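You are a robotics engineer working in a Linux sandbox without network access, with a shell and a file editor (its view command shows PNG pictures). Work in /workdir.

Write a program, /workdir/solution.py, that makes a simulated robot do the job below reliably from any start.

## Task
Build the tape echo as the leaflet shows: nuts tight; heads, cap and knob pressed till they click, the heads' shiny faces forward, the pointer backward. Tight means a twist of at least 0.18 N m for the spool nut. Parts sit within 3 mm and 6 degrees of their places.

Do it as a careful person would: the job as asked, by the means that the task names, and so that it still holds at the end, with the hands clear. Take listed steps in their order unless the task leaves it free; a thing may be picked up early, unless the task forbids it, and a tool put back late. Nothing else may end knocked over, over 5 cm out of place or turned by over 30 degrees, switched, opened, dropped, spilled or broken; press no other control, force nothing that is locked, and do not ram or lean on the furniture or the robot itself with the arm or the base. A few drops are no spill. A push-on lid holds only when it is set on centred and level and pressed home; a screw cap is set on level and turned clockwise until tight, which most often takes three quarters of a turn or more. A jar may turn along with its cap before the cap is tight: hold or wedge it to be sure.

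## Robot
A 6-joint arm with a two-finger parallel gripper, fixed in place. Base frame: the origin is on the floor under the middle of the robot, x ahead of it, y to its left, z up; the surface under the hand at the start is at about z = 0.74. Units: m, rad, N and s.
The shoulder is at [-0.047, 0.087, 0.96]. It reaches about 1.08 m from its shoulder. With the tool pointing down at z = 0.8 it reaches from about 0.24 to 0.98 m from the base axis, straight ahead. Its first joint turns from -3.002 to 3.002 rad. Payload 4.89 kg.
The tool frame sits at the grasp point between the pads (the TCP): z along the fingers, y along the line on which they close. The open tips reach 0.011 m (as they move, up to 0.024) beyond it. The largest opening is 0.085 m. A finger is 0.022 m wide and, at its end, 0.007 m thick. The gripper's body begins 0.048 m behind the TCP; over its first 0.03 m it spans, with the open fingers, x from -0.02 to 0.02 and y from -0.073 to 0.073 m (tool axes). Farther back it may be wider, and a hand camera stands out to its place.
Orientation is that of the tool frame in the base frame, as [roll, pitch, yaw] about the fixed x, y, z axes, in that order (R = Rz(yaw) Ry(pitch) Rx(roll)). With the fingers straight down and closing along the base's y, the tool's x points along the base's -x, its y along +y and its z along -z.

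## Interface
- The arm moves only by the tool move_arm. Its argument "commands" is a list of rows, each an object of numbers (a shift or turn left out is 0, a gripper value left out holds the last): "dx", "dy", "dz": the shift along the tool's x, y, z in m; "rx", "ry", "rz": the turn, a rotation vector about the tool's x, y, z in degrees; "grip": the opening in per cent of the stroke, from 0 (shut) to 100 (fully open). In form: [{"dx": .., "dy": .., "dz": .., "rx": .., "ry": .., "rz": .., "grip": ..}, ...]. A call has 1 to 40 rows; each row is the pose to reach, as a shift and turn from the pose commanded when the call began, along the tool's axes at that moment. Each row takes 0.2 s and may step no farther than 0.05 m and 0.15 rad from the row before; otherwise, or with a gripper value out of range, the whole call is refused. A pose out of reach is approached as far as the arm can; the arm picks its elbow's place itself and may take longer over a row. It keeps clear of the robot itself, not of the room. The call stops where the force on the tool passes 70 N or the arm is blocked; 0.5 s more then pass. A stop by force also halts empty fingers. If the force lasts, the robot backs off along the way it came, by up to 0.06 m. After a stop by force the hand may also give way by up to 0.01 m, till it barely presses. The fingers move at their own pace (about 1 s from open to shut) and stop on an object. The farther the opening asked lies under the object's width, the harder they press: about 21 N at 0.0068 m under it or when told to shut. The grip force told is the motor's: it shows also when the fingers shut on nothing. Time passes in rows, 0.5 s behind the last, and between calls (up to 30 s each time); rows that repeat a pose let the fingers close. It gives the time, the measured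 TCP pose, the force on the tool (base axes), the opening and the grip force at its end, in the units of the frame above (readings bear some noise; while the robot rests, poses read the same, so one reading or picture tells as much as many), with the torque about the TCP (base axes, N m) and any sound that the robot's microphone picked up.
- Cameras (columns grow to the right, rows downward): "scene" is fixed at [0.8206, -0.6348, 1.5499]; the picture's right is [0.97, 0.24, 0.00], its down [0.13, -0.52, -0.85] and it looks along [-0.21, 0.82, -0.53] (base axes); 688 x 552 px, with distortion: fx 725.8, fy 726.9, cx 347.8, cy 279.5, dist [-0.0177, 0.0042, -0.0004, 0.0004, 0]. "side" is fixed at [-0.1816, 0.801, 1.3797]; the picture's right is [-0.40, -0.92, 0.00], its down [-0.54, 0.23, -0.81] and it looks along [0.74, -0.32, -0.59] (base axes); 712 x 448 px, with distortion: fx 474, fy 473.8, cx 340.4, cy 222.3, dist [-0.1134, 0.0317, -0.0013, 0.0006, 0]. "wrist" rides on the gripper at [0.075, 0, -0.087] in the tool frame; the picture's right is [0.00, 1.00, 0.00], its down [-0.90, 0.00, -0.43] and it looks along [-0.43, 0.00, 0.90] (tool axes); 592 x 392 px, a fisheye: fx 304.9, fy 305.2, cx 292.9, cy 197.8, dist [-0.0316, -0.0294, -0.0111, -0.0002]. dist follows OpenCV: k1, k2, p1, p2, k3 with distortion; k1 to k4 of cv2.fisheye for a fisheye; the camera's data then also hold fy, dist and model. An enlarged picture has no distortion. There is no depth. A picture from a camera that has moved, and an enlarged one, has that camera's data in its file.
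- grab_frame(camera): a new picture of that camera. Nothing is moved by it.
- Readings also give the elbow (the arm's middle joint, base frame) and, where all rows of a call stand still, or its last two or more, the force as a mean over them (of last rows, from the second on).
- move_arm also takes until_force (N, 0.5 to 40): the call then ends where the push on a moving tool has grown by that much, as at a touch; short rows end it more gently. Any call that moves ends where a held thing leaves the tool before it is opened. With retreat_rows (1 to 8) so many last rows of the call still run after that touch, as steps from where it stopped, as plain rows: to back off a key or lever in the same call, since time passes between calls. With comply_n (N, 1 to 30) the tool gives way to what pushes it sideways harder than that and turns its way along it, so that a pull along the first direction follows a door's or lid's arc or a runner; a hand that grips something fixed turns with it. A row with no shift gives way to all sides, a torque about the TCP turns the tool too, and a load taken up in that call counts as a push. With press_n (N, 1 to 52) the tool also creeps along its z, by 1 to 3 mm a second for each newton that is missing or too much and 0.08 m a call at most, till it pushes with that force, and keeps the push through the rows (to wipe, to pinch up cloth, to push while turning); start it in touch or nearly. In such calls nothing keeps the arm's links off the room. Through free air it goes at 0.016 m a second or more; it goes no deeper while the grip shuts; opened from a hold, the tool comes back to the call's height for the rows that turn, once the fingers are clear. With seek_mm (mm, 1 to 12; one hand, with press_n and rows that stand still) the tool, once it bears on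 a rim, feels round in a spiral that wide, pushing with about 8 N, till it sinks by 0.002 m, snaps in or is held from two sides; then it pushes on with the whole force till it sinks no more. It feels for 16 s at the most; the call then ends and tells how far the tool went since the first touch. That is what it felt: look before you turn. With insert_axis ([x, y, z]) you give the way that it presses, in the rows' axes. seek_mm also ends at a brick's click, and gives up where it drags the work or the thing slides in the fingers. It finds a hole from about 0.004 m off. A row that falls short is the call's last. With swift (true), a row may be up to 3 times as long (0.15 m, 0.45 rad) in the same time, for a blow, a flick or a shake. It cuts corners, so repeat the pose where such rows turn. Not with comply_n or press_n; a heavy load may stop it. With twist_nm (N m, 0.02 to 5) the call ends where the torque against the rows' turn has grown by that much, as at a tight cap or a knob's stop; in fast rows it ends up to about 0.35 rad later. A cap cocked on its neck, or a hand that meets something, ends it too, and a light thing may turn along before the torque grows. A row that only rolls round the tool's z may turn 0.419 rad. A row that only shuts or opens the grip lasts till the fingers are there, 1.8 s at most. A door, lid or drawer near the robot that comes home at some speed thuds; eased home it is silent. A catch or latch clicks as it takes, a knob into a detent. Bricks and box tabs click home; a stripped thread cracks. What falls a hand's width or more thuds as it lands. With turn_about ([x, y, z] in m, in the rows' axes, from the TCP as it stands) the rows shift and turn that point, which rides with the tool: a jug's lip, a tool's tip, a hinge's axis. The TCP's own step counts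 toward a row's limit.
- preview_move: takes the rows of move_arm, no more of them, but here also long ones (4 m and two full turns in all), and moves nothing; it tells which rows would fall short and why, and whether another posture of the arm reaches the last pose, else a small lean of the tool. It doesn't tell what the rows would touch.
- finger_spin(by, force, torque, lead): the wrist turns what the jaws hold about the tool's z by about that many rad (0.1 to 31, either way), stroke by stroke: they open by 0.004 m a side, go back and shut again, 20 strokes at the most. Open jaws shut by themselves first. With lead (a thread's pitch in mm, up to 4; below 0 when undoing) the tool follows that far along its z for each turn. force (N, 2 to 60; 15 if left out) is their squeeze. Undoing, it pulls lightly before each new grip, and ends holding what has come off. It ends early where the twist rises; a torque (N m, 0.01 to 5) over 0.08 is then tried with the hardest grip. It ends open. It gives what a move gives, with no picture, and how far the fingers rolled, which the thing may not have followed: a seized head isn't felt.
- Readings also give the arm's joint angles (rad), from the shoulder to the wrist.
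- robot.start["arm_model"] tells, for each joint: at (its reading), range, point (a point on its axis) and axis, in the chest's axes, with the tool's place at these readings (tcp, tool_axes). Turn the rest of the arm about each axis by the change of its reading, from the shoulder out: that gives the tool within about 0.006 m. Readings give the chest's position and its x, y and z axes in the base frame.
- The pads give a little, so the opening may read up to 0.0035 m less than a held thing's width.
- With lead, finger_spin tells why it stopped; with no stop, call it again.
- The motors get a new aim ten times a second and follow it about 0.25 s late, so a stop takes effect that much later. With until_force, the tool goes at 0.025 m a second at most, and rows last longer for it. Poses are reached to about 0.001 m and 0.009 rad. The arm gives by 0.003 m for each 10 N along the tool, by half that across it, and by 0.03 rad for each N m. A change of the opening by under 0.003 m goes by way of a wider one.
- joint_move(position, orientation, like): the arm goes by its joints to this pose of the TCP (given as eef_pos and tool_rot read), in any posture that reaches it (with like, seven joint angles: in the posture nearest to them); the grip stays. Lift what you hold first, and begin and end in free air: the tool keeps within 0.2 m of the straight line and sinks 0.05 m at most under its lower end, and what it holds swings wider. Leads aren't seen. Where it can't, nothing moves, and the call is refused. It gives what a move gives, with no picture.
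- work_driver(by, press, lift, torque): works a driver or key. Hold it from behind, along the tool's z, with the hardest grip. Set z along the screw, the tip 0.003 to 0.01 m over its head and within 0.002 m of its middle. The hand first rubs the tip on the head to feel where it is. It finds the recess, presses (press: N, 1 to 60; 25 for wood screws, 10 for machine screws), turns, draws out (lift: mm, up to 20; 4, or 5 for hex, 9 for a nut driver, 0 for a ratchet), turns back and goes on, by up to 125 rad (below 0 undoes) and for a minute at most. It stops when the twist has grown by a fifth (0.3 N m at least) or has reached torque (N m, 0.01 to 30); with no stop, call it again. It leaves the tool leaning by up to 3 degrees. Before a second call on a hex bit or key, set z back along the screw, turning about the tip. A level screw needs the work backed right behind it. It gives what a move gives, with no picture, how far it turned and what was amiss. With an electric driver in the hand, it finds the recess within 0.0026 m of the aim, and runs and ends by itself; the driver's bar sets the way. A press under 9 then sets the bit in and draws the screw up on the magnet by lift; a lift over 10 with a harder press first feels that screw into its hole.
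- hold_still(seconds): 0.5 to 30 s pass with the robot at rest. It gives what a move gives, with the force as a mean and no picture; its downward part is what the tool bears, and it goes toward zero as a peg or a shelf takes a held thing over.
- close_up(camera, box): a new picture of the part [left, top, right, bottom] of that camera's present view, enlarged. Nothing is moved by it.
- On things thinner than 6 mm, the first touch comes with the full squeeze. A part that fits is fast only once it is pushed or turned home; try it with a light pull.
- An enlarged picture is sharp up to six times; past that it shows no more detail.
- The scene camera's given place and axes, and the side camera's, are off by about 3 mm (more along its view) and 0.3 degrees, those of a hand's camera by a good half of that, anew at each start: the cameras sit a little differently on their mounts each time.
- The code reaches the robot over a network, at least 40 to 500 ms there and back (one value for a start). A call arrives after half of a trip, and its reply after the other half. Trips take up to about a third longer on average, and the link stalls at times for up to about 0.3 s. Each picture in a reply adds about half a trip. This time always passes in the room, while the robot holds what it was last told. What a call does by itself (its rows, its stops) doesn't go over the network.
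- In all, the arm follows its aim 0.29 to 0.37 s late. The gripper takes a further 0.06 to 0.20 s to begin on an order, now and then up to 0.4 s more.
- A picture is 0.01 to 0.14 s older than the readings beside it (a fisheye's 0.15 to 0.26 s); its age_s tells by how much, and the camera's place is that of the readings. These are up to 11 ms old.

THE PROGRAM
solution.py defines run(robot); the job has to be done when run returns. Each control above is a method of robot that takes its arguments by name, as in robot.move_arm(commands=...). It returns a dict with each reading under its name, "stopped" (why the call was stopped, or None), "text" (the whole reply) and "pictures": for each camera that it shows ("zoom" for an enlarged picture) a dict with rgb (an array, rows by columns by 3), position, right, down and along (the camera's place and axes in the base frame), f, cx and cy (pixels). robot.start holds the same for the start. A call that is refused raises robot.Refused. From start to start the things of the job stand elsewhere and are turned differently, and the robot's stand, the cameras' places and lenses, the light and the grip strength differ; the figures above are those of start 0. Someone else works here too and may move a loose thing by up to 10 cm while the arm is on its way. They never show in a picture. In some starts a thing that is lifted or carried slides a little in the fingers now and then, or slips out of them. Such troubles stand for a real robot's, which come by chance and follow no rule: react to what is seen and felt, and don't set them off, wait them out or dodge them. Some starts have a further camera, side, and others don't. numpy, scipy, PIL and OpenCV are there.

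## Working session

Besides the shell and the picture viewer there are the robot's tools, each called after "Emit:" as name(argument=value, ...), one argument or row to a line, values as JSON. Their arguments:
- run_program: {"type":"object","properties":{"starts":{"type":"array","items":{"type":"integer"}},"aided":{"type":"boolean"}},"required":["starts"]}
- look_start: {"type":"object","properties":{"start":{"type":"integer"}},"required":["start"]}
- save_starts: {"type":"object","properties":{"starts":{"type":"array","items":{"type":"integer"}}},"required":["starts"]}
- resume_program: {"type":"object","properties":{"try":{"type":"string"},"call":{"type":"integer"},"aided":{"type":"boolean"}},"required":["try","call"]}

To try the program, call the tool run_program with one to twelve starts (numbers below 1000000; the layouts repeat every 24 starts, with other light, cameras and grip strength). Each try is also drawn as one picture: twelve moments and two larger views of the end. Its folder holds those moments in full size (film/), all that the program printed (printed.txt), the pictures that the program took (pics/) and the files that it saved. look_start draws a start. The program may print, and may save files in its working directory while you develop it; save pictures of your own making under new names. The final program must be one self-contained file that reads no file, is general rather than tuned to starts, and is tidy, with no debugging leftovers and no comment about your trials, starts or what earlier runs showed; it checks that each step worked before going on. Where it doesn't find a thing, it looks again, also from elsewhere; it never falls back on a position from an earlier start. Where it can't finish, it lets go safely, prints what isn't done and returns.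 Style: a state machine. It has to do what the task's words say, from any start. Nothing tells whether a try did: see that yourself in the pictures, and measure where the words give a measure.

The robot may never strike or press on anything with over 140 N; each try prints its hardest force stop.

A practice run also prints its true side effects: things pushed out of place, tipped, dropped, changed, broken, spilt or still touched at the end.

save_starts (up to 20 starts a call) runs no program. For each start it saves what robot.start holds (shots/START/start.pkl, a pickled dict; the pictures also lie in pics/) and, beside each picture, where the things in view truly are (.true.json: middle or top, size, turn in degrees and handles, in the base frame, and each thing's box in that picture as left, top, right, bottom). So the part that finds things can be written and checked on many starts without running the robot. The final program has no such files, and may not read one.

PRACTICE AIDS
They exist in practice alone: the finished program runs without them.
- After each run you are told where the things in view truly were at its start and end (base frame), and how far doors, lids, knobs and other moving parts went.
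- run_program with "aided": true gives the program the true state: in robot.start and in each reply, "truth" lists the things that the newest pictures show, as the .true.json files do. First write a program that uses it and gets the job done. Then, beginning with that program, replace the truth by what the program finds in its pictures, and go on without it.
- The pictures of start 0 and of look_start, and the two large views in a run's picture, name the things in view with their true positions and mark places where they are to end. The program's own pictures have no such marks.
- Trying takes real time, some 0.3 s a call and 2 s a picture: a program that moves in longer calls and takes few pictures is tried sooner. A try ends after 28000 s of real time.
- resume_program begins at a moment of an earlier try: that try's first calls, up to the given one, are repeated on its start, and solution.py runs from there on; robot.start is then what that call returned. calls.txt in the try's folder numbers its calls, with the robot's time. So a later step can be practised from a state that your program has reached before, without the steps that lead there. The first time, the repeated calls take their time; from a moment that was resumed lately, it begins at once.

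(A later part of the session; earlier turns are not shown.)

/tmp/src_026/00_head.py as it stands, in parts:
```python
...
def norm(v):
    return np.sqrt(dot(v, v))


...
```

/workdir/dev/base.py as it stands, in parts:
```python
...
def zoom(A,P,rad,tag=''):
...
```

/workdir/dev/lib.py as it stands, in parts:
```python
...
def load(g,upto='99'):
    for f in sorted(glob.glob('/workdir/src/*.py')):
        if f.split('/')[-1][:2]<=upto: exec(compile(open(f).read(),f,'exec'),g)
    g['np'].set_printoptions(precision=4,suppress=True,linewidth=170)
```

View /workdir/runs/030_start104/film.png

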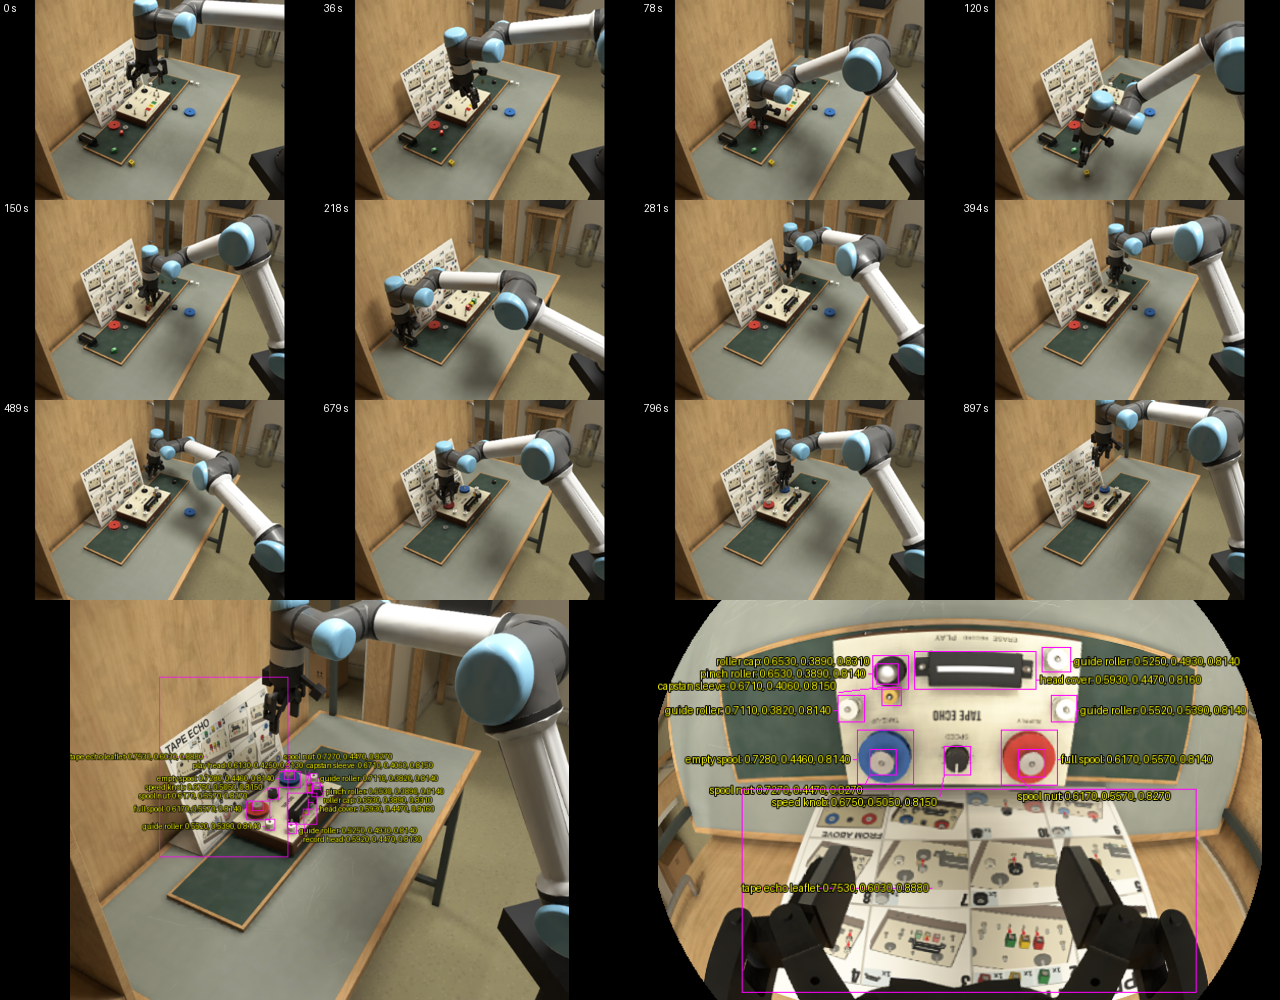

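```bash
cd /workdir; python3 - <<'E'
import cv2,glob,numpy as np
fs=sorted(glob.glob('runs/030_start104/film/*.png'))
a=cv2.imread(fs[0],0); print(a.shape)
s=a.shape[1]/250
x0,y0,x1,y1=[int(v*s) for v in (48,68,66,100)]
T=a[y0:y1,x0:x1]
for f in fs:
    b=cv2.imread(f,0); r=cv2.matchTemplate(b[y0-20:y1+20,x0-20:x1+20],T,cv2.TM_CCOEFF_NORMED); _,m,_,l=cv2.minMaxLoc(r); print(f.split('/')[-1],l[0]-20,l[1]-20,round(m,2))
E
```

```text
(400, 640)
00_0s.png 0 0 1.0
01_36s.png 0 0 0.99
02_78s.png 0 0 0.98
03_120s.png 0 -1 0.98
04_150s.png 0 -1 0.98
05_218s.png -7 10 0.76
06_281s.png 0 -1 0.98
07_394s.png 0 -1 0.98
08_489s.png 0 -1 0.98
09_679s.png 0 -1 0.98
10_796s.png 0 -1 0.98
11_897s.png 0 0 0.99
```

```bash
cd /workdir; python3 - <<'E'
import cv2,glob,numpy as np
fs=sorted(glob.glob('runs/030_start104/film/*.png'))
ims=[]
for f in fs:
    b=cv2.imread(f)[60:330,130:370]; b=cv2.resize(b,None,fx=1.5,fy=1.5); cv2.putText(b,f.split('/')[-1],(5,15),0,0.5,(0,255,255),1); ims.append(b)
cv2.imwrite('/tmp/leaf.png',np.vstack([np.hstack(ims[i:i+4]) for i in (0,4,8)]))
a=cv2.imread(fs[0],0); x0,y0,x1,y1=182,160,215,200
T=a[y0:y1,x0:x1]
for f in fs:
    b=cv2.imread(f,0); r=cv2.matchTemplate(b[y0-20:y1+20,x0-20:x1+20],T,cv2.TM_CCOEFF_NORMED); _,m,_,l=cv2.minMaxLoc(r); print(f.split('/')[-1],l[0]-20,l[1]-20,round(m,2))
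E
```

```text
00_0s.png 0 0 1.0
01_36s.png 0 0 0.98
02_78s.png 0 0 0.91
03_120s.png 0 0 0.98
04_150s.png 0 0 0.98
05_218s.png 11 0 0.37
06_281s.png 0 0 0.98
07_394s.png 0 0 0.98
08_489s.png 0 0 0.98
09_679s.png 0 0 0.86
10_796s.png 0 0 0.98
11_897s.png 0 0 0.98
```

View /tmp/leaf.png

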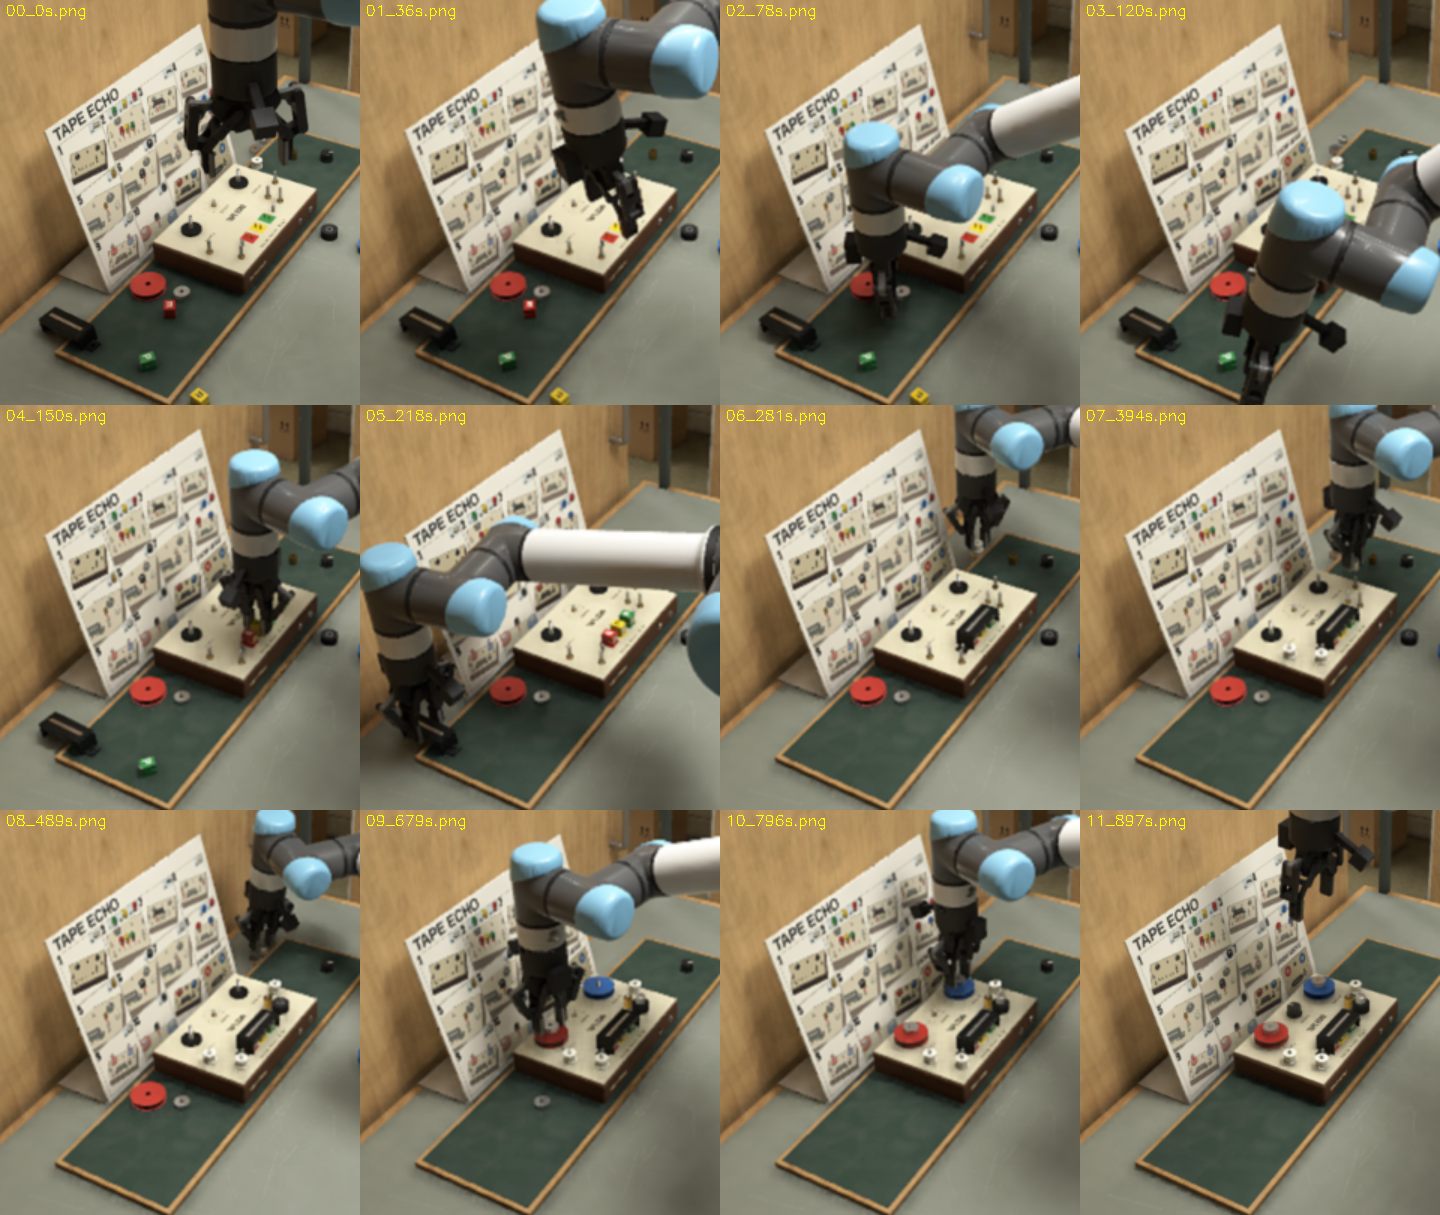

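```bash
cd /workdir; ls shots | wc -l; python3 - <<'E'
import json,glob,numpy as np,collections,pickle
L=collections.defaultdict(dict)
for f in glob.glob('shots/*/pics/*.true.json'):
    s=int(f.split('/')[1])
    for t in json.load(open(f))['things']:
        if t['name'] in('tape echo leaflet','tape echo deck'): L[s%24][t['name'][10:]]=t
D=pickle.load(open('dev/decks.pkl','rb')); print(type(D), list(D)[:5] if isinstance(D,dict) else len(D)); print(D[0])
for s in sorted(L):
    print(s,{k:(v['centre'],v['yaw'],v['size']) for k,v in L[s].items()})
E
```

```text
24
<class 'dict'> [0, 1, 2, 3, 4]
(array([0.6045763 , 0.50558135, 0.80200072]), -0.7853981633974483)
1 {'deck': ([0.569, 0.541, 0.793], -45.0, [0.27, 0.18, 0.082])}
5 {'deck': ([0.605, 0.506, 0.793], -45.0, [0.27, 0.18, 0.082])}
8 {'deck': ([0.64, 0.47, 0.793], -45.0, [0.27, 0.18, 0.082])}
15 {'deck': ([0.64, 0.47, 0.793], -45.0, [0.27, 0.18, 0.082])}
16 {'deck': ([0.605, 0.506, 0.793], -45.0, [0.27, 0.18, 0.082])}
20 {'deck': ([0.785, -0.12, 0.793], -90.0, [0.27, 0.18, 0.082])}
22 {'deck': ([0.635, -0.22, 0.793], -90.0, [0.27, 0.18, 0.082])}
23 {'deck': ([0.746, 0.435, 0.793], -45.0, [0.27, 0.18, 0.082])}
```

```bash
cd /workdir; cat runs/030_start104/pics/052_zoom.json 2>/dev/null || ls runs/030_start104/pics | sed -n 50,56p; grep -v "move_arm$\|close_up$" runs/030_start104/calls.txt | head; python3 - <<'E'
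import json,glob,numpy as np
for f in sorted(glob.glob('runs/030_start111/pics/*zoom.json'))[18:52]:
    d=json.load(open(f)); print(f[-13:-10],round(d['f']),np.round(d['position'],3),np.round(d['along'],2))
E
```

```text
050_zoom.png
053_zoom.json
053_zoom.png
062_zoom.json
062_zoom.png
069_zoom.json
069_zoom.png
044 637 [0.558 0.705 1.111] [-0.25  0.14 -0.96]
046 639 [0.458 0.592 1.113] [-0.14  0.25 -0.96]
049 1288 [0.49  0.261 0.92 ] [ 0.6   0.34 -0.72]
050 442 [0.49  0.261 0.92 ] [ 0.6   0.34 -0.72]
052 1399 [0.516 0.249 0.904] [ 0.29  0.32 -0.9 ]
061 1121 [0.621 0.416 0.961] [-0.31  0.31 -0.9 ]
070 1331 [0.622 0.415 0.966] [-0.31  0.31 -0.9 ]
072 1287 [0.444 0.675 0.931] [ 0.34  0.6  -0.73]
073 442 [0.444 0.675 0.931] [ 0.34  0.6  -0.73]
076 1422 [0.426 0.708 0.917] [ 0.36  0.24 -0.9 ]
083 1114 [0.538 0.501 0.958] [ 0.31 -0.31 -0.9 ]
090 1331 [0.537 0.501 0.966] [ 0.31 -0.3  -0.9 ]
093 1295 [0.312 0.668 0.921] [ 0.35  0.59 -0.73]
095 1277 [0.48  0.743 0.894] [-0.84  0.01 -0.54]
096 440 [0.48  0.743 0.894] [-0.84  0.01 -0.54]
099 1502 [0.251 0.833 0.87 ] [ 0.58 -0.5  -0.64]
105 1241 [0.407 0.667 0.911] [ 0.28 -0.49 -0.82]
111 1268 [0.395 0.538 0.933] [ 0.34  0.6  -0.72]
112 446 [0.395 0.538 0.933] [ 0.34  0.6  -0.72]
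114 1411 [0.372 0.577 0.917] [ 0.37  0.22 -0.9 ]
120 1128 [0.557 0.479 0.961] [ 0.31 -0.3  -0.9 ]
126 1331 [0.556 0.482 0.965] [ 0.32 -0.32 -0.9 ]
128 531 [0.264 0.578 0.93 ] [ 0.35  0.6  -0.72]
131 528 [0.428 0.685 0.904] [-0.82 -0.22 -0.54]
132 440 [0.428 0.685 0.904] [-0.82 -0.22 -0.54]
134 598 [0.364 0.656 0.929] [-0.33 -0.02 -0.94]
140 408 [0.642 0.395 0.972] [-0.3  0.3 -0.9]
147 575 [0.642 0.396 0.977] [-0.31  0.3  -0.9 ]
149 541 [0.59  0.324 0.959] [-0.    0.84 -0.54]
151 1403 [0.518 0.296 0.917] [ 0.6   0.34 -0.72]
152 438 [0.518 0.296 0.917] [ 0.6   0.34 -0.72]
155 1616 [0.534 0.291 0.908] [ 0.33  0.28 -0.9 ]
162 1332 [0.455 0.474 0.964] [ 0.41  0.11 -0.9 ]
171 1526 [0.451 0.476 0.974] [ 0.42  0.11 -0.9 ]
```

```bash
cd /workdir; cat > dev/seq.py <<'E'
import json,glob,numpy as np,sys
for run in sys.argv[1:]:
  for r in sorted(glob.glob('/workdir/runs/%s_*'%run),key=lambda r:int(r.split('start')[1])):
    P=[(int(f.split('/')[-1].split('_')[0]),json.load(open(f))) for f in glob.glob(r+'/pics/*zoom.json')]; P.sort(key=lambda x:x[0])
    s='';prev=None; ev=[]
    for n,d in P:
        p=np.array(d['position'])
        c='w' if prev is not None and np.linalg.norm(p-prev)<5e-4 and n==pn+1 else 'S' if p[2]>1.0 and 480<d['f']<720 else '.'
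        if c=='S' and s.endswith('.') and 'w' in s[15:] and n<P[-1][0]-17: ev.append((pn,n))
        s+=c; prev=p; pn=n
    print(r[-9:],s[20:-15],ev)
E
python3 dev/seq.py 029 030
```

```text
9_start90 .w....w....w.....w.....w....w....w....w.....w....w....w.....w...w....w....w....w.... []
9_start91 .w.....w...w....w.....w.....w....w..w.w....w...w....w....w....w....w...w....w....w...w....w.....w.... []
9_start92 .w.....w...w.....w......w....w....w.....w...w....w....w....w....w....w....w..w.w....w....w.... []
9_start93 ..w.....w...w.....w...w.....w....w....w....w....w.....w.....w....w.....w...w....w....w....w.... []
9_start94 .w.....w....w.....w....w....w....w.........w.....w....w....w....w....w.....w...w.... []
9_start95 .w....w....w.....w.....w....w....w....w....w...w.....w....w....w....w.....w...w....w.... []
9_start96 ..w...w....w.....w.....w....w....w....w..w.w....w....w....w.....w....w....w...w....w....w.... []
9_start97 ..w....w....w......w..w..w....w....w....w.....w....w.......w...w.....w...w....w.......w....w....w..... []
9_start98 .w....w....w.....w.....w....w....w.....w...w....w.....w....w....w....w....w.......w...w..... []
9_start99 ..w....w....w.....w.....w....w....w..w.w....w....w....w....w....w....w...w.....w....w.... []
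_start100 .w....w.....w....w.....w.....w....w....w....w....w....SS.w....w....w....w......w....w....w.... [(261, 264)]
_start101 .w....w...w....w......w.....w....w....w....w.....w...w....w.....w...w....w......w....w....w.... []
_start102 .w....w......w.....w....w....w...w....w.....w...w....w....w.....w....w.....w....w.....w....w.... []
_start103 .w.....w...w....w.....w....w....w....w.....w....w...w....w....w....w....w....w....w.... []
_start104 .w....w..w.w.....w.....w......w....w.....w.SS.w.....w....w....w....w....w.....w...w.....w....w.... [(223, 236)]
_start105 .w..w.w....w....w.....w.....w...w....w.....w...w.....w....w....w....w....w....w.....w....w.... []
_start106 .w....w....w.....w.....w.....w....w.....w......w...w....w....w.....w.....w...w....w...w....w.... []
_start107 .w..w.w....w....w.....w....w....w....w.........w....w....w....w....w....w....w.... []
_start108 .w......w...w....w.....w.....w....w...w.....w...w....w....w....w....w....w.w.SS.w.....w....w.....w.... [(347, 357)]
_start109 .w....w....w.....w.....w....w....w....w.....w...w....w....w....w....w....w.....w.... []
_start110 .w...w....w....w.....w.....w....w....w.....w...w....w....w....w....w..w.w....w.....w.....w...w.... []
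_start111 .w....w.....w...w.....w.....w....w....w....w....w....w....w....w....w....w.....w.... []
_start112 .w....w....w...w.....w.....w....w..........w....w....w....w.....w.....w.....w....w.... []
_start113 .w.....w...w....w.SS...w..w...w....w...w.....w....w....w....w....w....w...w....w....w.....w....w....w....w.... [(113, 123)]
```

```bash
cd /workdir; python3 - <<'E'
import glob,cv2,numpy as np
rows=[]
for r,pn in (('029_start100',261),('030_start104',223),('030_start108',347),('030_start113',113)):
    fs=sorted(glob.glob(f'runs/{r}/pics/*zoom.png')); ns=[int(f.split('/')[-1][:3]) for f in fs]; i=ns.index(pn); row=[]
    for f in fs[i-2:i+4]:
        im=cv2.imread(f); h,w=im.shape[:2]; s=270/max(h,w); im=cv2.resize(im,(int(w*s),int(h*s))); t=np.zeros((270,270,3),np.uint8); t[:im.shape[0],:im.shape[1]]=im
        cv2.putText(t,r[9:]+' '+f.split('/')[-1][:3],(5,16),0,0.5,(0,255,255),1); row.append(t)
    rows.append(np.hstack(row))
cv2.imwrite('/tmp/ev.png',np.vstack(rows))
E
```

```text
(no output)
```

View /tmp/ev.png

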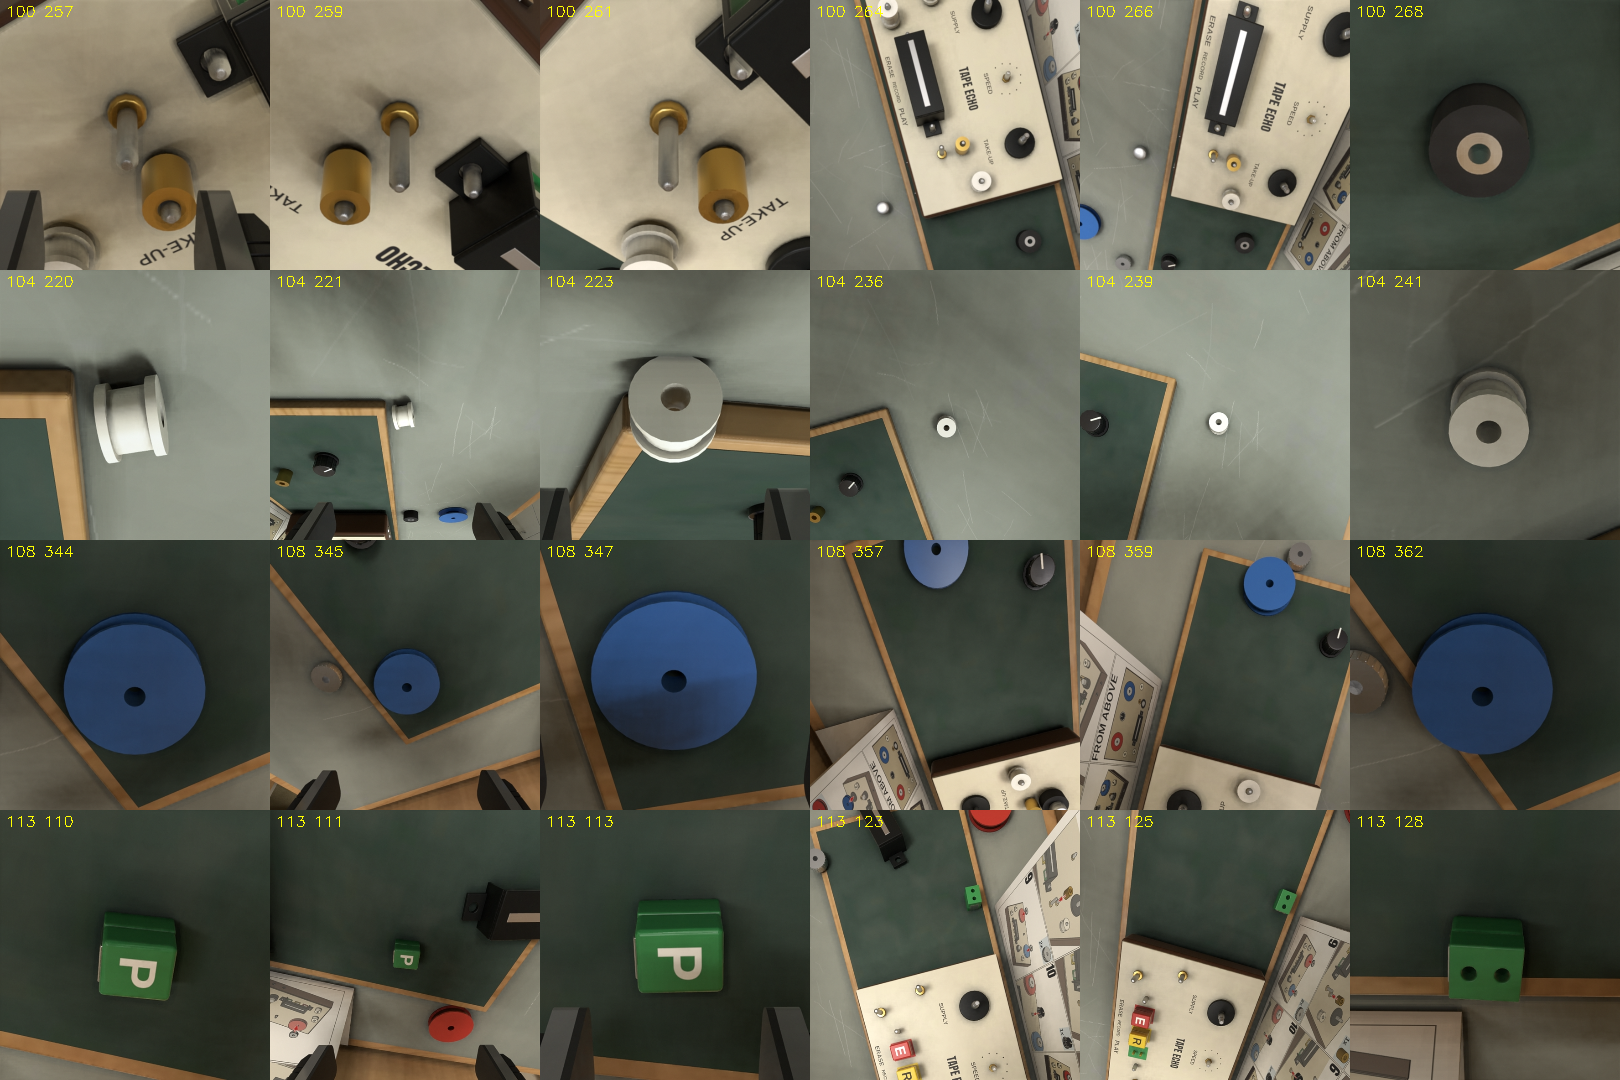

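```bash
cd /workdir; cat src/00_head.py | head -30; echo ......; grep -n "#" solution.py | grep -v -- "-------"; echo; grep -n -i "trial\|debug\|todo:\|start [0-9]\|earlier run\|pickle\|truth" solution.py; python3 -m pyflakes solution.py 2>&1 | head; python3 - <<'E'
import ast,re,collections
src=open('solution.py').read(); t=ast.parse(src)
names=[n.name for n in ast.walk(t) if isinstance(n,(ast.FunctionDef,ast.ClassDef))]+[x.id for n in t.body if isinstance(n,ast.Assign) for g in n.targets for x in ast.walk(g) if isinstance(x,ast.Name)]
print('used once:',[n for n in set(names) if len(re.findall(r'\b'+n+r'\b',src,re.I))<2])
E
cmp solution.py dev/clean_029.py && cmp solution.py runs/030_start113/solution.py && echo same
```

```text
"""Builds the tape echo as its leaflet shows.

Everything is found with the cameras by fitting measured shapes to the edges in the pictures. A state
machine then takes each part through look, pick, (set upright,) place, fit and check.
Lengths are in metres, except in the shape tables, which are in millimetres.
"""
import collections
import contextlib
import enum
import functools
import itertools

import cv2
import numpy as np
from numpy.lib.stride_tricks import sliding_window_view
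from scipy import ndimage, sparse
from scipy.spatial.transform import Rotation

MM = 0.001
DEG = np.pi / 180
UP = np.array([0.0, 0.0, 1.0])


# ---------------------------------------------------------------- geometry

def dot(a, b):
    return np.einsum("...i,...i->...", a, b)


def norm(v):
......
380:# All in mm in the deck's frame: origin in the middle of its top plate, x to the right, y backward, z up.
442:# Colours as the lowest and the highest (lightness, redness, blueness); see View.colours.
466:# How a part lies: on level ground, between the table and the board's edge, or caught on anything at any angle.
585:# The leaflet's steps, in their order.
603:# By how many mm rounded edges make a part in the hand look farther away than it is.
625:            if slant > 45 * DEG:  # any straight edge of the bench has the flanks of a lying part, but not its ends
934:# The hand as balls (x, y, z, radius) in mm: the body from the TCP, a finger from its pad's face and tip.
1147:# The height of a way over the plate, and how far to the front it goes from its start and from its goal.
1242:# Ways of fitting the hand in, the roomiest first: (gap at each finger, padding, least room), in mm.
1440:# Looks at the deck's marks from all sides: (x, y) in mm, radius, distance and side.
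1448:# For each round of a search, the two sides from which a place is seen.
1452:# In N m: a nut has come down; it is tight with a good margin; it is tight if the pads slip before that.
1457:# How often a state may come up for one part before the job is given up.

1488:        for seat in self.todo:
1665:        if not self.todo:
python3.13: No module named pyflakes
used once: ['tilt', 'wrap', '__matmul__', '__call__']
same
```

```bash
cd /workdir; sed -n 24,100p src/00_head.py; cat src/45_search.py
```

```text
# ---------------------------------------------------------------- geometry

def dot(a, b):
    return np.einsum("...i,...i->...", a, b)


def norm(v):
    return np.sqrt(dot(v, v))


def unit(v):
    return v / np.maximum(norm(v), 1e-12)[..., None]


def turn(vector):
    """Rotation matrix of a rotation vector (or of many)."""
    vector = np.asarray(vector, float)
    return Rotation.from_rotvec(vector.reshape(-1, 3)).as_matrix().reshape(vector.shape + (3,))


def turn_of(matrix):
    return Rotation.from_matrix(matrix.reshape(-1, 3, 3)).as_rotvec().reshape(matrix.shape[:-1])


def spin(angle):
    return turn(np.asarray(angle, float)[..., None] * UP)


def swing(a, b):
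    """The shortest rotation that takes direction a to direction b."""
    axis = np.cross(a, b) + [1e-12, 0, 0]
    return turn(unit(axis) * np.arctan2(norm(axis), dot(a, b))[..., None])


def wrap(angle):
    return (angle + np.pi) % (2 * np.pi) - np.pi


def heading(v):
    return np.arctan2(v[..., 1], v[..., 0])


class Pose:
    """A rigid placement: position p and rotation matrix R."""

    def __init__(self, p=(0, 0, 0), R=None):
        self.p = np.array(p, float)
        self.R = np.eye(3) if R is None else np.array(R, float)

    def __matmul__(self, other):
        return Pose(self.p + self.R @ other.p, self.R @ other.R)

    def __call__(self, points):
        return self.p + np.asarray(points, float) @ self.R.T

    def local(self, points):
        return (np.asarray(points, float) - self.p) @ self.R

    def inverse(self):
        return Pose(-self.p @ self.R, self.R.T)

    def moved(self, shift):
        return Pose(self.p + shift, self.R)

    def tilt(self):
        return np.arccos(np.clip(self.R[2, 2], -1, 1))


# ---------------------------------------------------------------- finding parts in pictures

REACHES = np.array([2.2, 1.5, 1.0, 0.7]) * MM
LEVEL, FREE = np.array([0, 0, 20, 200, 200, 0]), np.full(6, 0.3)
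BELIEVED, SEEN = 0.33, 0.3
SEATED = 1.8 * MM
# By how many mm rounded edges make a part in the hand look farther away than it is.
LOOKS_FARTHER = {ERASE: 2.5, RECORD: 2.5, PLAY: 2.5, COVER: 3, CAP: 2.5, KNOB: 2}


class Part:
    """A part in some pose, weighed against views.

    `score` is the share of its edges and colours that they bear out; `weight`, which also grows with
    the length of these edges, decides between rival accounts of the same spot.
    """

    def __init__(self, kind, pose, views=(), lie=Lie.FLAT):
        self.kind, self.pose, self.lie, self.score, self.weight = kind, pose, lie, 0.0, 0.0
        if views:
            skin, matches, facing = pose(kind.skin), [], 0
            for view in views:
                seen = kind.faces(pose.local(view.camera.p))
                matches.extend(likeness(view.colours(skin), kind.palette[kind.paint])[seen & view.shows(skin)])
                facing += seen.sum()
            distance = np.mean([norm(view.camera.p - pose.p) for view in views])
            slack, slant = 0.2 * MM + 0.0015 * distance, kind.slant(pose.R, np.eye(3))
            share, length = support(kind.shape, pose, views, slack)
            if slant > 45 * DEG:  # any straight edge of the bench has the flanks of a lying part, but not its ends
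                share *= min(1, 0.3 + np.mean([evenness(kind.shape, pose, view, slack) for view in views]))
            self.score = share * np.sum(matches) / np.sqrt((len(matches) + 1) * (facing + 1))
            self.weight = self.score * length ** 0.25 * (0.8 if lie is Lie.LODGED else 1 if slant < 2 * DEG else 0.93)

    def middle(self):
        return self.pose(self.kind.shape.middle)

    def covers(self, points, margin):
        return self.kind.shape.distance(self.pose.local(points)).min() < margin

    def overlaps(self, other):
        apart = norm(self.middle() - other.middle())
        return apart < self.kind.shape.radius + other.kind.shape.radius and (
            apart < 12 * MM or any(a.covers(b.pose(b.kind.hull), -2.5 * MM) for a, b in ((self, other), (other, self))))


def spots(view, deck):
    """Places round the deck where the picture has edges in all directions, each as (strength, point)."""
    scale = view.scale(view.on_level(view.size / 2, deck.p[2] + BOARD_Z * MM))
    shrink = min(1.0, 1 / (MM * scale))
    tone = cv2.resize(view.tone, None, fx=shrink, fy=shrink, interpolation=cv2.INTER_AREA)
    dy, dx = np.gradient(cv2.GaussianBlur(tone, (0, 0), 0.7), axis=(0, 1))
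    energy = dot(dx, dx) + dot(dy, dy) + 0.06 ** 2
    xx, xy, yy = (cv2.GaussianBlur(dot(a, b) / energy, (0, 0), 9) for a, b in ((dx, dx), (dx, dy), (dy, dy)))
    strength = (xx + yy) / 2 - np.hypot((xx - yy) / 2, xy)
    rows, columns = np.nonzero((strength == ndimage.maximum_filter(strength, 11)) & (strength > 0.045))
    pixels = (np.c_[columns, rows] + 0.5) / shrink
    points = view.on_level(pixels, deck.p[2] + (BOARD_Z + 4) * MM)
    over_deck = floor_under(deck, view.on_level(pixels, deck.p[2] + 10 * MM)) > deck.p[2] - MM
    good = on_bench(deck, points, 8 * MM) & view.shows(points, 8) & ~over_deck
    return list(zip((strength[rows, columns] * (1 - view.rim(points) ** 2 / 2))[good], points[good]))


def bumps(views, deck, point, size, known):
    """Places round a point where something unknown of about a size stands up, each as (strength, point).

    Flat marks look the same from two sides; a body doesn't.
    """
    ticks = np.arange(-170, 171) * MM
    grid = point + np.stack(np.meshgrid(ticks, ticks, 0), -1)[:, :, 0]
    grid[..., 2] = floor_under(deck, grid)
    for shape, pose in views[0].screens + views[0].props:
        top = grid * (1, 1, 0) + pose(shape.corners)[:, 2].max() * UP
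        on_top = (shape.distance(pose.local(top)) < MM) & (top[..., 2] > grid[..., 2])
        grid[on_top] = top[on_top]
    seen = np.ptp([ndimage.minimum_filter(grid[..., 2], 9), ndimage.maximum_filter(grid[..., 2], 9)], axis=0) < MM
    for view in views:
        seen &= view.shows(grid + MM * UP)
        for part in known:
            over, eye = part.pose.local(grid + 3.5 * MM * UP), part.pose.local(view.camera.p)
            seen &= ~part.kind.shape.blocks(over, eye, -3 * MM)
    change = (views[0].colours(grid) - views[1].colours(grid)) * seen[..., None]
    sheen = cv2.GaussianBlur(change, (0, 0), 12) / (cv2.GaussianBlur(seen * 1.0, (0, 0), 12)[..., None] + 1e-3)
    relief = ndimage.grey_opening(norm(change - sheen) * seen, 3)
    strength = cv2.GaussianBlur(relief ** 2 / (relief ** 2 + 0.25 ** 2), (0, 0), 0.6 * size / MM)
    peaks = (strength == ndimage.maximum_filter(strength, 11)) & (strength > 0.03) & on_bench(deck, grid, 0)
    return sorted(zip(strength[peaks], grid[peaks] + 10 * MM * UP), key=lambda bump: -bump[0])


def match(kind, view, point, rotations):
    """Slides the kind's outline and colours over the picture round a point, for each of the rotations.

    Gives for each rotation its best weight and where the part's middle then seems to be.
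    """
    cell, body, shift = kind.shape.radius / 14, 15, 13
    way = point - view.camera.p
    frame = swing(view.camera.R[:, 2], unit(way)) @ view.camera.R
    axes = frame[:, :2]
    size = 2 * (body + shift) + 1
    ticks = (np.arange(2 * size) + 0.5 - size) * cell / 2
    grid = point + np.stack(np.meshgrid(ticks, ticks), -1) @ axes.T
    tone, colours = (cv2.resize(image.astype(np.float32), (size, size), interpolation=cv2.INTER_AREA)
                     for image in (view.sample(view.tone, view.project(grid)), view.colours(grid)))
    dy, dx = np.gradient(cv2.GaussianBlur(tone, (0, 0), 0.6), axis=(0, 1))
    slopes = np.array([norm(dy * np.cos(a) - dx * np.sin(a)) for a in np.arange(8) * np.pi / 8])
    slopes = np.maximum(slopes - np.roll(slopes, 4, 0), 0)
    maps = np.concatenate([slopes / (slopes + 0.05), likeness(colours, kind.palette[:, None, None])])
    maps = np.where(view.shows(grid[::2, ::2]), maps, 0.35).astype(np.float32)
    windows = sliding_window_view(maps, (2 * shift + 1,) * 2, (1, 2)).reshape(-1, (2 * shift + 1) ** 2)

    eyes = kind.shape.middle - way @ rotations
    turned = rotations.swapaxes(1, 2) @ frame

    def slide(points, layers, seen):
        x, y, z = np.moveaxis((points - kind.shape.middle) @ turned, -1, 0)
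        columns, rows = np.clip(np.rint([x, y] / (cell + cell * z / norm(way))).astype(int) + body, 0, 2 * body)
        cells = (layers * (2 * body + 1) + rows) * (2 * body + 1) + columns
        template = sparse.csr_matrix((np.ones(seen.sum(), np.float32), (np.nonzero(seen)[0], cells[seen])),
                                     (len(rotations), len(windows)))
        return template @ windows / (seen.sum(1)[:, None] + 1)

    points, tangents, seen = kind.shape.outline(eyes)
    scores = slide(points, np.rint(heading(tangents @ turned) * 8 / np.pi).astype(int) % 8, seen)
    scores *= slide(kind.skin[::3], 8 + kind.paint[::3], kind.faces(eyes, 3))
    rows, columns = np.divmod(scores.argmax(1), 2 * shift + 1)
    return (scores.max(1) * (seen.sum(1) * kind.shape.step) ** 0.25,
            point + (np.c_[columns, rows] - shift) * cell @ axes.T)


def footing(kind, deck, pose):
    """The points of a part nearest to the board and to the table, with the normals and the gaps there."""
    hull = deck.local(pose(kind.hull))
    points = [hull[[level.distance(hull).argmin()]] for level in LEVELS]
    return (deck(np.vstack(points)),
            np.vstack([level.normals(point) for level, point in zip(LEVELS, points)]) @ deck.R.T,
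            np.hstack([level.distance(point) for level, point in zip(LEVELS, points)]))


def standing(kind, R, eye, through, deck, lie):
    """The poses in which a part, turned by R and seen with its middle in one direction, rests on something."""
    hull = (kind.hull - kind.shape.middle) @ R.T
    low = hull[:, 2].min()
    feet, poses = hull[hull[:, 2] < low + 2.5 * MM], []
    for level in deck.p[2] + np.array([0, BOARD_Z, TABLE_Z]) * MM:
        middle = eye + (through - eye) * (level - low - eye[2]) / (through - eye)[2]
        pose = Pose(middle - R @ kind.shape.middle, R)
        borne = feet[np.abs(floor_under(deck, middle + feet) - level) < MM]
        if not len(borne) or not on_bench(deck, middle + hull[::5], -2 * MM).all():
            continue
        if lie is Lie.LEANING:
            astride = R[2, 2] > 0.999 and len(borne) < len(feet) and not poses
            fitting = astride or np.abs(footing(kind, deck, pose)[2]).max() < 7 * MM
        else:
            balanced = (borne @ np.transpose(circle(1, 0))).max(0).min() > -4 * MM
            fitting = balanced and BENCH.distance(deck.local(middle + hull)).min() > -5 * MM
        poses += [pose] if fitting else []
    return poses


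def lodged(kind, R, views, through):
    """The pose of a part that is turned by about R, with its distance in the first view taken from the others."""
    pose = fit(kind.shape, Pose(through - R @ kind.shape.middle, R), views[:1], rough_reaches(kind).repeat(2), FREE)
    ray = unit(pose(kind.shape.middle) - views[0].camera.p)
    poses = [pose.moved(depth * MM * ray) for depth in range(-70, 71, 2)]
    poses = [pose for pose in poses if abs(views[0].gap(pose(kind.hull[::7]))) < 8 * MM]
    return sorted(poses, key=lambda pose: -Part(kind, pose, views[1:]).score)[:1]


def rough_reaches(kind):
    return np.sqrt(kind.shape.radius * MM) * np.array([0.9, 0.6])


def refit(kind, pose, views, deck, lie):
    """Fits a kind from a rough pose to the views that show it best; gives the outcome and its twin."""
    views = sorted(views, key=lambda view: view.rim(pose(kind.shape.middle)))[:5]
    seen = np.array([view.shows(pose(kind.hull[::20])).mean() for view in views])
    views = [view for view, share in zip(views, seen) if share > max(0.4, 0.8 * seen.max())][:3]
    if not views:
        return []
    reaches = np.r_[rough_reaches(kind), REACHES]
    if lie is Lie.LEANING:
        pose = fit(kind.shape, pose, views, reaches.repeat((1, 2, 3, 2, 1, 1)), FREE,
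                   contacts=functools.partial(footing, kind, deck))
        borne = np.abs(footing(kind, deck, pose)[2]).max() < 3 * MM
    elif lie is Lie.LODGED and len(views) > 1:
        pose = fit(kind.shape, pose, views, reaches.repeat((3, 4, 6, 3, 1, 1)), FREE)
        borne = -5.5 * MM < views[0].gap(pose(kind.hull)) < 3 * MM
    else:
        pose, borne = fit(kind.shape, pose, views, reaches, LEVEL), True
    return [Part(kind, pose @ way, views, lie) for way in (Pose(), kind.twin) if way and borne]


def accounts(kind, views, point, deck, lie):
    """Yields lists of fitted parts of a kind that may lie at a point in the first view, the likeliest first."""
    rotations = kind.rotations[lie]
    weights, middles = match(kind, views[0], point, rotations)
    weights *= np.where(rotations[:, 2, 2] > 0.999, 1, 0.85)
    least, left = max(0.15, 0.65 * weights.max()), 3 + (lie is not Lie.FLAT) if kind.round else 5
    for best in np.argsort(-weights)[:100 if lie is not Lie.LODGED else None]:
        if weights[best] < least or not left:
            continue
        R, middle = rotations[best], middles[best]
        if lie is Lie.LODGED:
            poses = lodged(kind, R, views, middle)
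        else:
            poses = standing(kind, R, views[0].camera.p, middle, deck, lie)
        if poses or lie is Lie.LODGED:
            left -= 1
            weights[kind.slant(rotations, R) < (14 if lie is Lie.LEANING else 35) * DEG] = 0
            yield [part for pose in poses for part in refit(kind, pose, views, deck, lie)]


def crossings(kind, views, point, deck, lie):
    """Like `accounts`, for a long part: it is matched in two views, and lies where the lines of sight cross."""
    rotations, eyes = kind.rotations[lie], [view.camera.p for view in views[:2]]
    rotations, base = rotations[(rotations[:, 2, 2] > 0.6) | (rotations[:, 2, 2] < -0.8)], eyes[1] - eyes[0]
    for _ in range(2):
        weights, middles = zip(*(match(kind, view, point, rotations) for view in views[:2]))
        first, second = (unit(middle - eye) for middle, eye in zip(middles, eyes))
        across = np.cross(first, second)
        middles = eyes[0] + first * (dot(np.cross(base, second), across) / (dot(across, across) + 1e-9))[:, None]
        weights = np.sqrt(weights[0] * weights[1]) * np.exp(-(4 * unit(across) @ base / kind.shape.radius) ** 2)
        point = middles[weights.argmax()]
    for _ in range(5):
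        R, middle = rotations[weights.argmax()], middles[weights.argmax()]
        weights[kind.angle(rotations, R) < 15 * DEG] = 0
        yield refit(kind, Pose(middle - R @ kind.shape.middle, R), views, deck, lie)


def recognise(kinds, views, point, deck, enough, anyhow=False):
    """Accounts of what lies at a point in the first view, the best first.

    Unless a flat pose has `enough` of a score, leaning ones are tried at the board's edges. With `anyhow` and
    several views, all others are tried as long as none convinces.
    """
    ticks = np.arange(-12, 13) * MM
    colours = views[0].colours(point + np.stack(np.meshgrid(ticks, ticks, 0), -1)[:, :, 0])
    kinds = [kind for kind in kinds if (likeness(colours, kind.palette[0]) > 0.7).mean() > 0.08]
    around = floor_under(deck, point + np.array(circle(50, 0)) * MM) - deck.p[2]
    at_edge = around.min() < (BOARD_Z - 1) * MM < around.max()
    found = []
    for lie, possible, needless in zip(Lie, (True, at_edge, anyhow and len(views) > 1), (1, enough, 0.62)):
        if not possible or any(part.score > needless for part in found):
            continue
        sources = [(crossings if kind is COVER and lie is Lie.LODGED else accounts)(kind, views, point, deck, lie)
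                   for kind in kinds]
        firsts = [next(source, []) for source in sources]
        found += sum(firsts, [])
        least = 0.7 * max([0.2] + [part.weight for part in found])
        for source, first in zip(sources, firsts):
            if len(kinds) == 1 or any(part.weight > least for part in first):
                found += sum(source, [])
    return sorted(found, key=lambda part: -part.weight)


def find_parts(wanted, views, deck, known):
    """The parts of the wanted kinds (a list with repeats) round the deck, other than the known ones."""
    seeds = sorted(((strength, point, view) for view in views for strength, point in spots(view, deck)),
                   key=lambda seed: -seed[0])
    found, chosen, tried = [], [], []
    for _, point, view in seeds:
        sure = [part for part in chosen if part.score > 0.5]
        if len(sure) == len(wanted):
            break
        ray = point + np.linspace(-0.03, 0.03, 13)[:, None] * unit(point - view.camera.p)
        explained = any(part.covers(ray, 2 * MM) for part in [*sure, *known])
        if explained or sum(norm(point - other) < 12 * MM for other in tried) > 1:
            continue
        tried.append(point)
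        found += recognise(dict.fromkeys(wanted), [view] + [v for v in views if v is not view], point, deck, 0.55)
        chosen, left = [], list(wanted)
        for part in sorted(found, key=lambda part: -part.weight):
            if part.score > BELIEVED and part.kind in left and not any(map(part.overlaps, [*chosen, *known])):
                chosen.append(part)
                left.remove(part.kind)
    return chosen


def find_strays(kind, views, deck, point, known):
    """What may be a part of a kind that lies anywhere and anyhow in two views of a point, the likeliest first."""
    strays = {}
    for strength, place in bumps(views, deck, point, kind.shape.radius, known)[:5]:
        found = [part for order in (views, views[::-1]) for part in recognise([kind], order, place, deck, 0.7, True)
                 if part.score > 0.25 and not any(map(part.overlaps, [*known, *strays]))]
        if found:
            strays[max(found, key=lambda part: part.weight)] = strength
    return sorted(strays, key=lambda part: -part.weight * strays[part] ** 0.5)


def in_hand(kind, tool, hold, view):
    """A held part as a view shows it; `hold` is where it lay in the tool's frame, before it may have slid.

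    One picture tells the distance only roughly, so a small shift across the fingers counts by half.
    """
    pose = tool @ hold
    middle = pose(kind.shape.middle)
    ray = unit(middle - view.camera.p)
    stiff = np.array([0.1, 5, 0.1, 100, 3, 0.3 if kind is KNOB else 100])

    def settled(shift, pitch):
        R = turn(pitch * DEG * tool.R[:, 1]) @ pose.R
        start = Pose(middle + shift * MM - R @ kind.shape.middle, R)
        return Part(kind, fit(kind.shape, start, [view], np.r_[3 * MM, REACHES], stiff, tool.R), [view])

    kept = max((settled(depth * ray + y * tool.R[:, 1], 0) for depth in (0, 3) for y in (0, -1.2, 1.2)),
               key=lambda part: part.score)
    slid = max((settled(tool.R @ (x, 0, z), pitch) for x, z, pitch in
                itertools.product((-5, -1, 3), (-3, 1, 5, 9), (-14, 0, 14))), key=lambda part: part.score)
    best = slid if slid.score > 1.15 * kept.score else kept
    shift = (best.middle() - middle - LOOKS_FARTHER.get(kind, 1) * MM * ray) @ tool.R
    shift -= np.clip(shift[0] / 2, -MM, MM) * (ray @ tool.R) / (ray @ tool.R[:, 0])
    best.pose = best.pose.moved(middle + tool.R @ (shift * (1, 0, 1)) - best.middle())
    return best


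def on_post(seat, deck, views):
    """The seat's part as views show it on its post, at any height and either way up."""
    kind, home = seat.kind, deck @ seat.place
    upside_down = Pose(2 * kind.shape.middle * UP, FLIPPED) if seat.screws else None
    starts = [home.moved(rise * UP) @ way for rise in np.arange(0, seat.entry + 3 * MM, 3 * MM)
              for way in (Pose(), kind.twin, upside_down) if way]
    stiff = np.array([40, 40, 0.3, 60, 60, 0.3])
    return max((Part(kind, fit(kind.shape, start, views, np.r_[3 * MM, REACHES], stiff), views) for start in starts),
               key=lambda part: part.score)


def sits(part, home, slack):
    """Tells whether a part is seen to stand as in its home pose, at most `slack` higher."""
    return (part.score >= SEEN and abs((part.middle() - home(part.kind.shape.middle))[2]) < slack
            and part.kind.angle(part.pose.R, home.R) < 4 * DEG)
```

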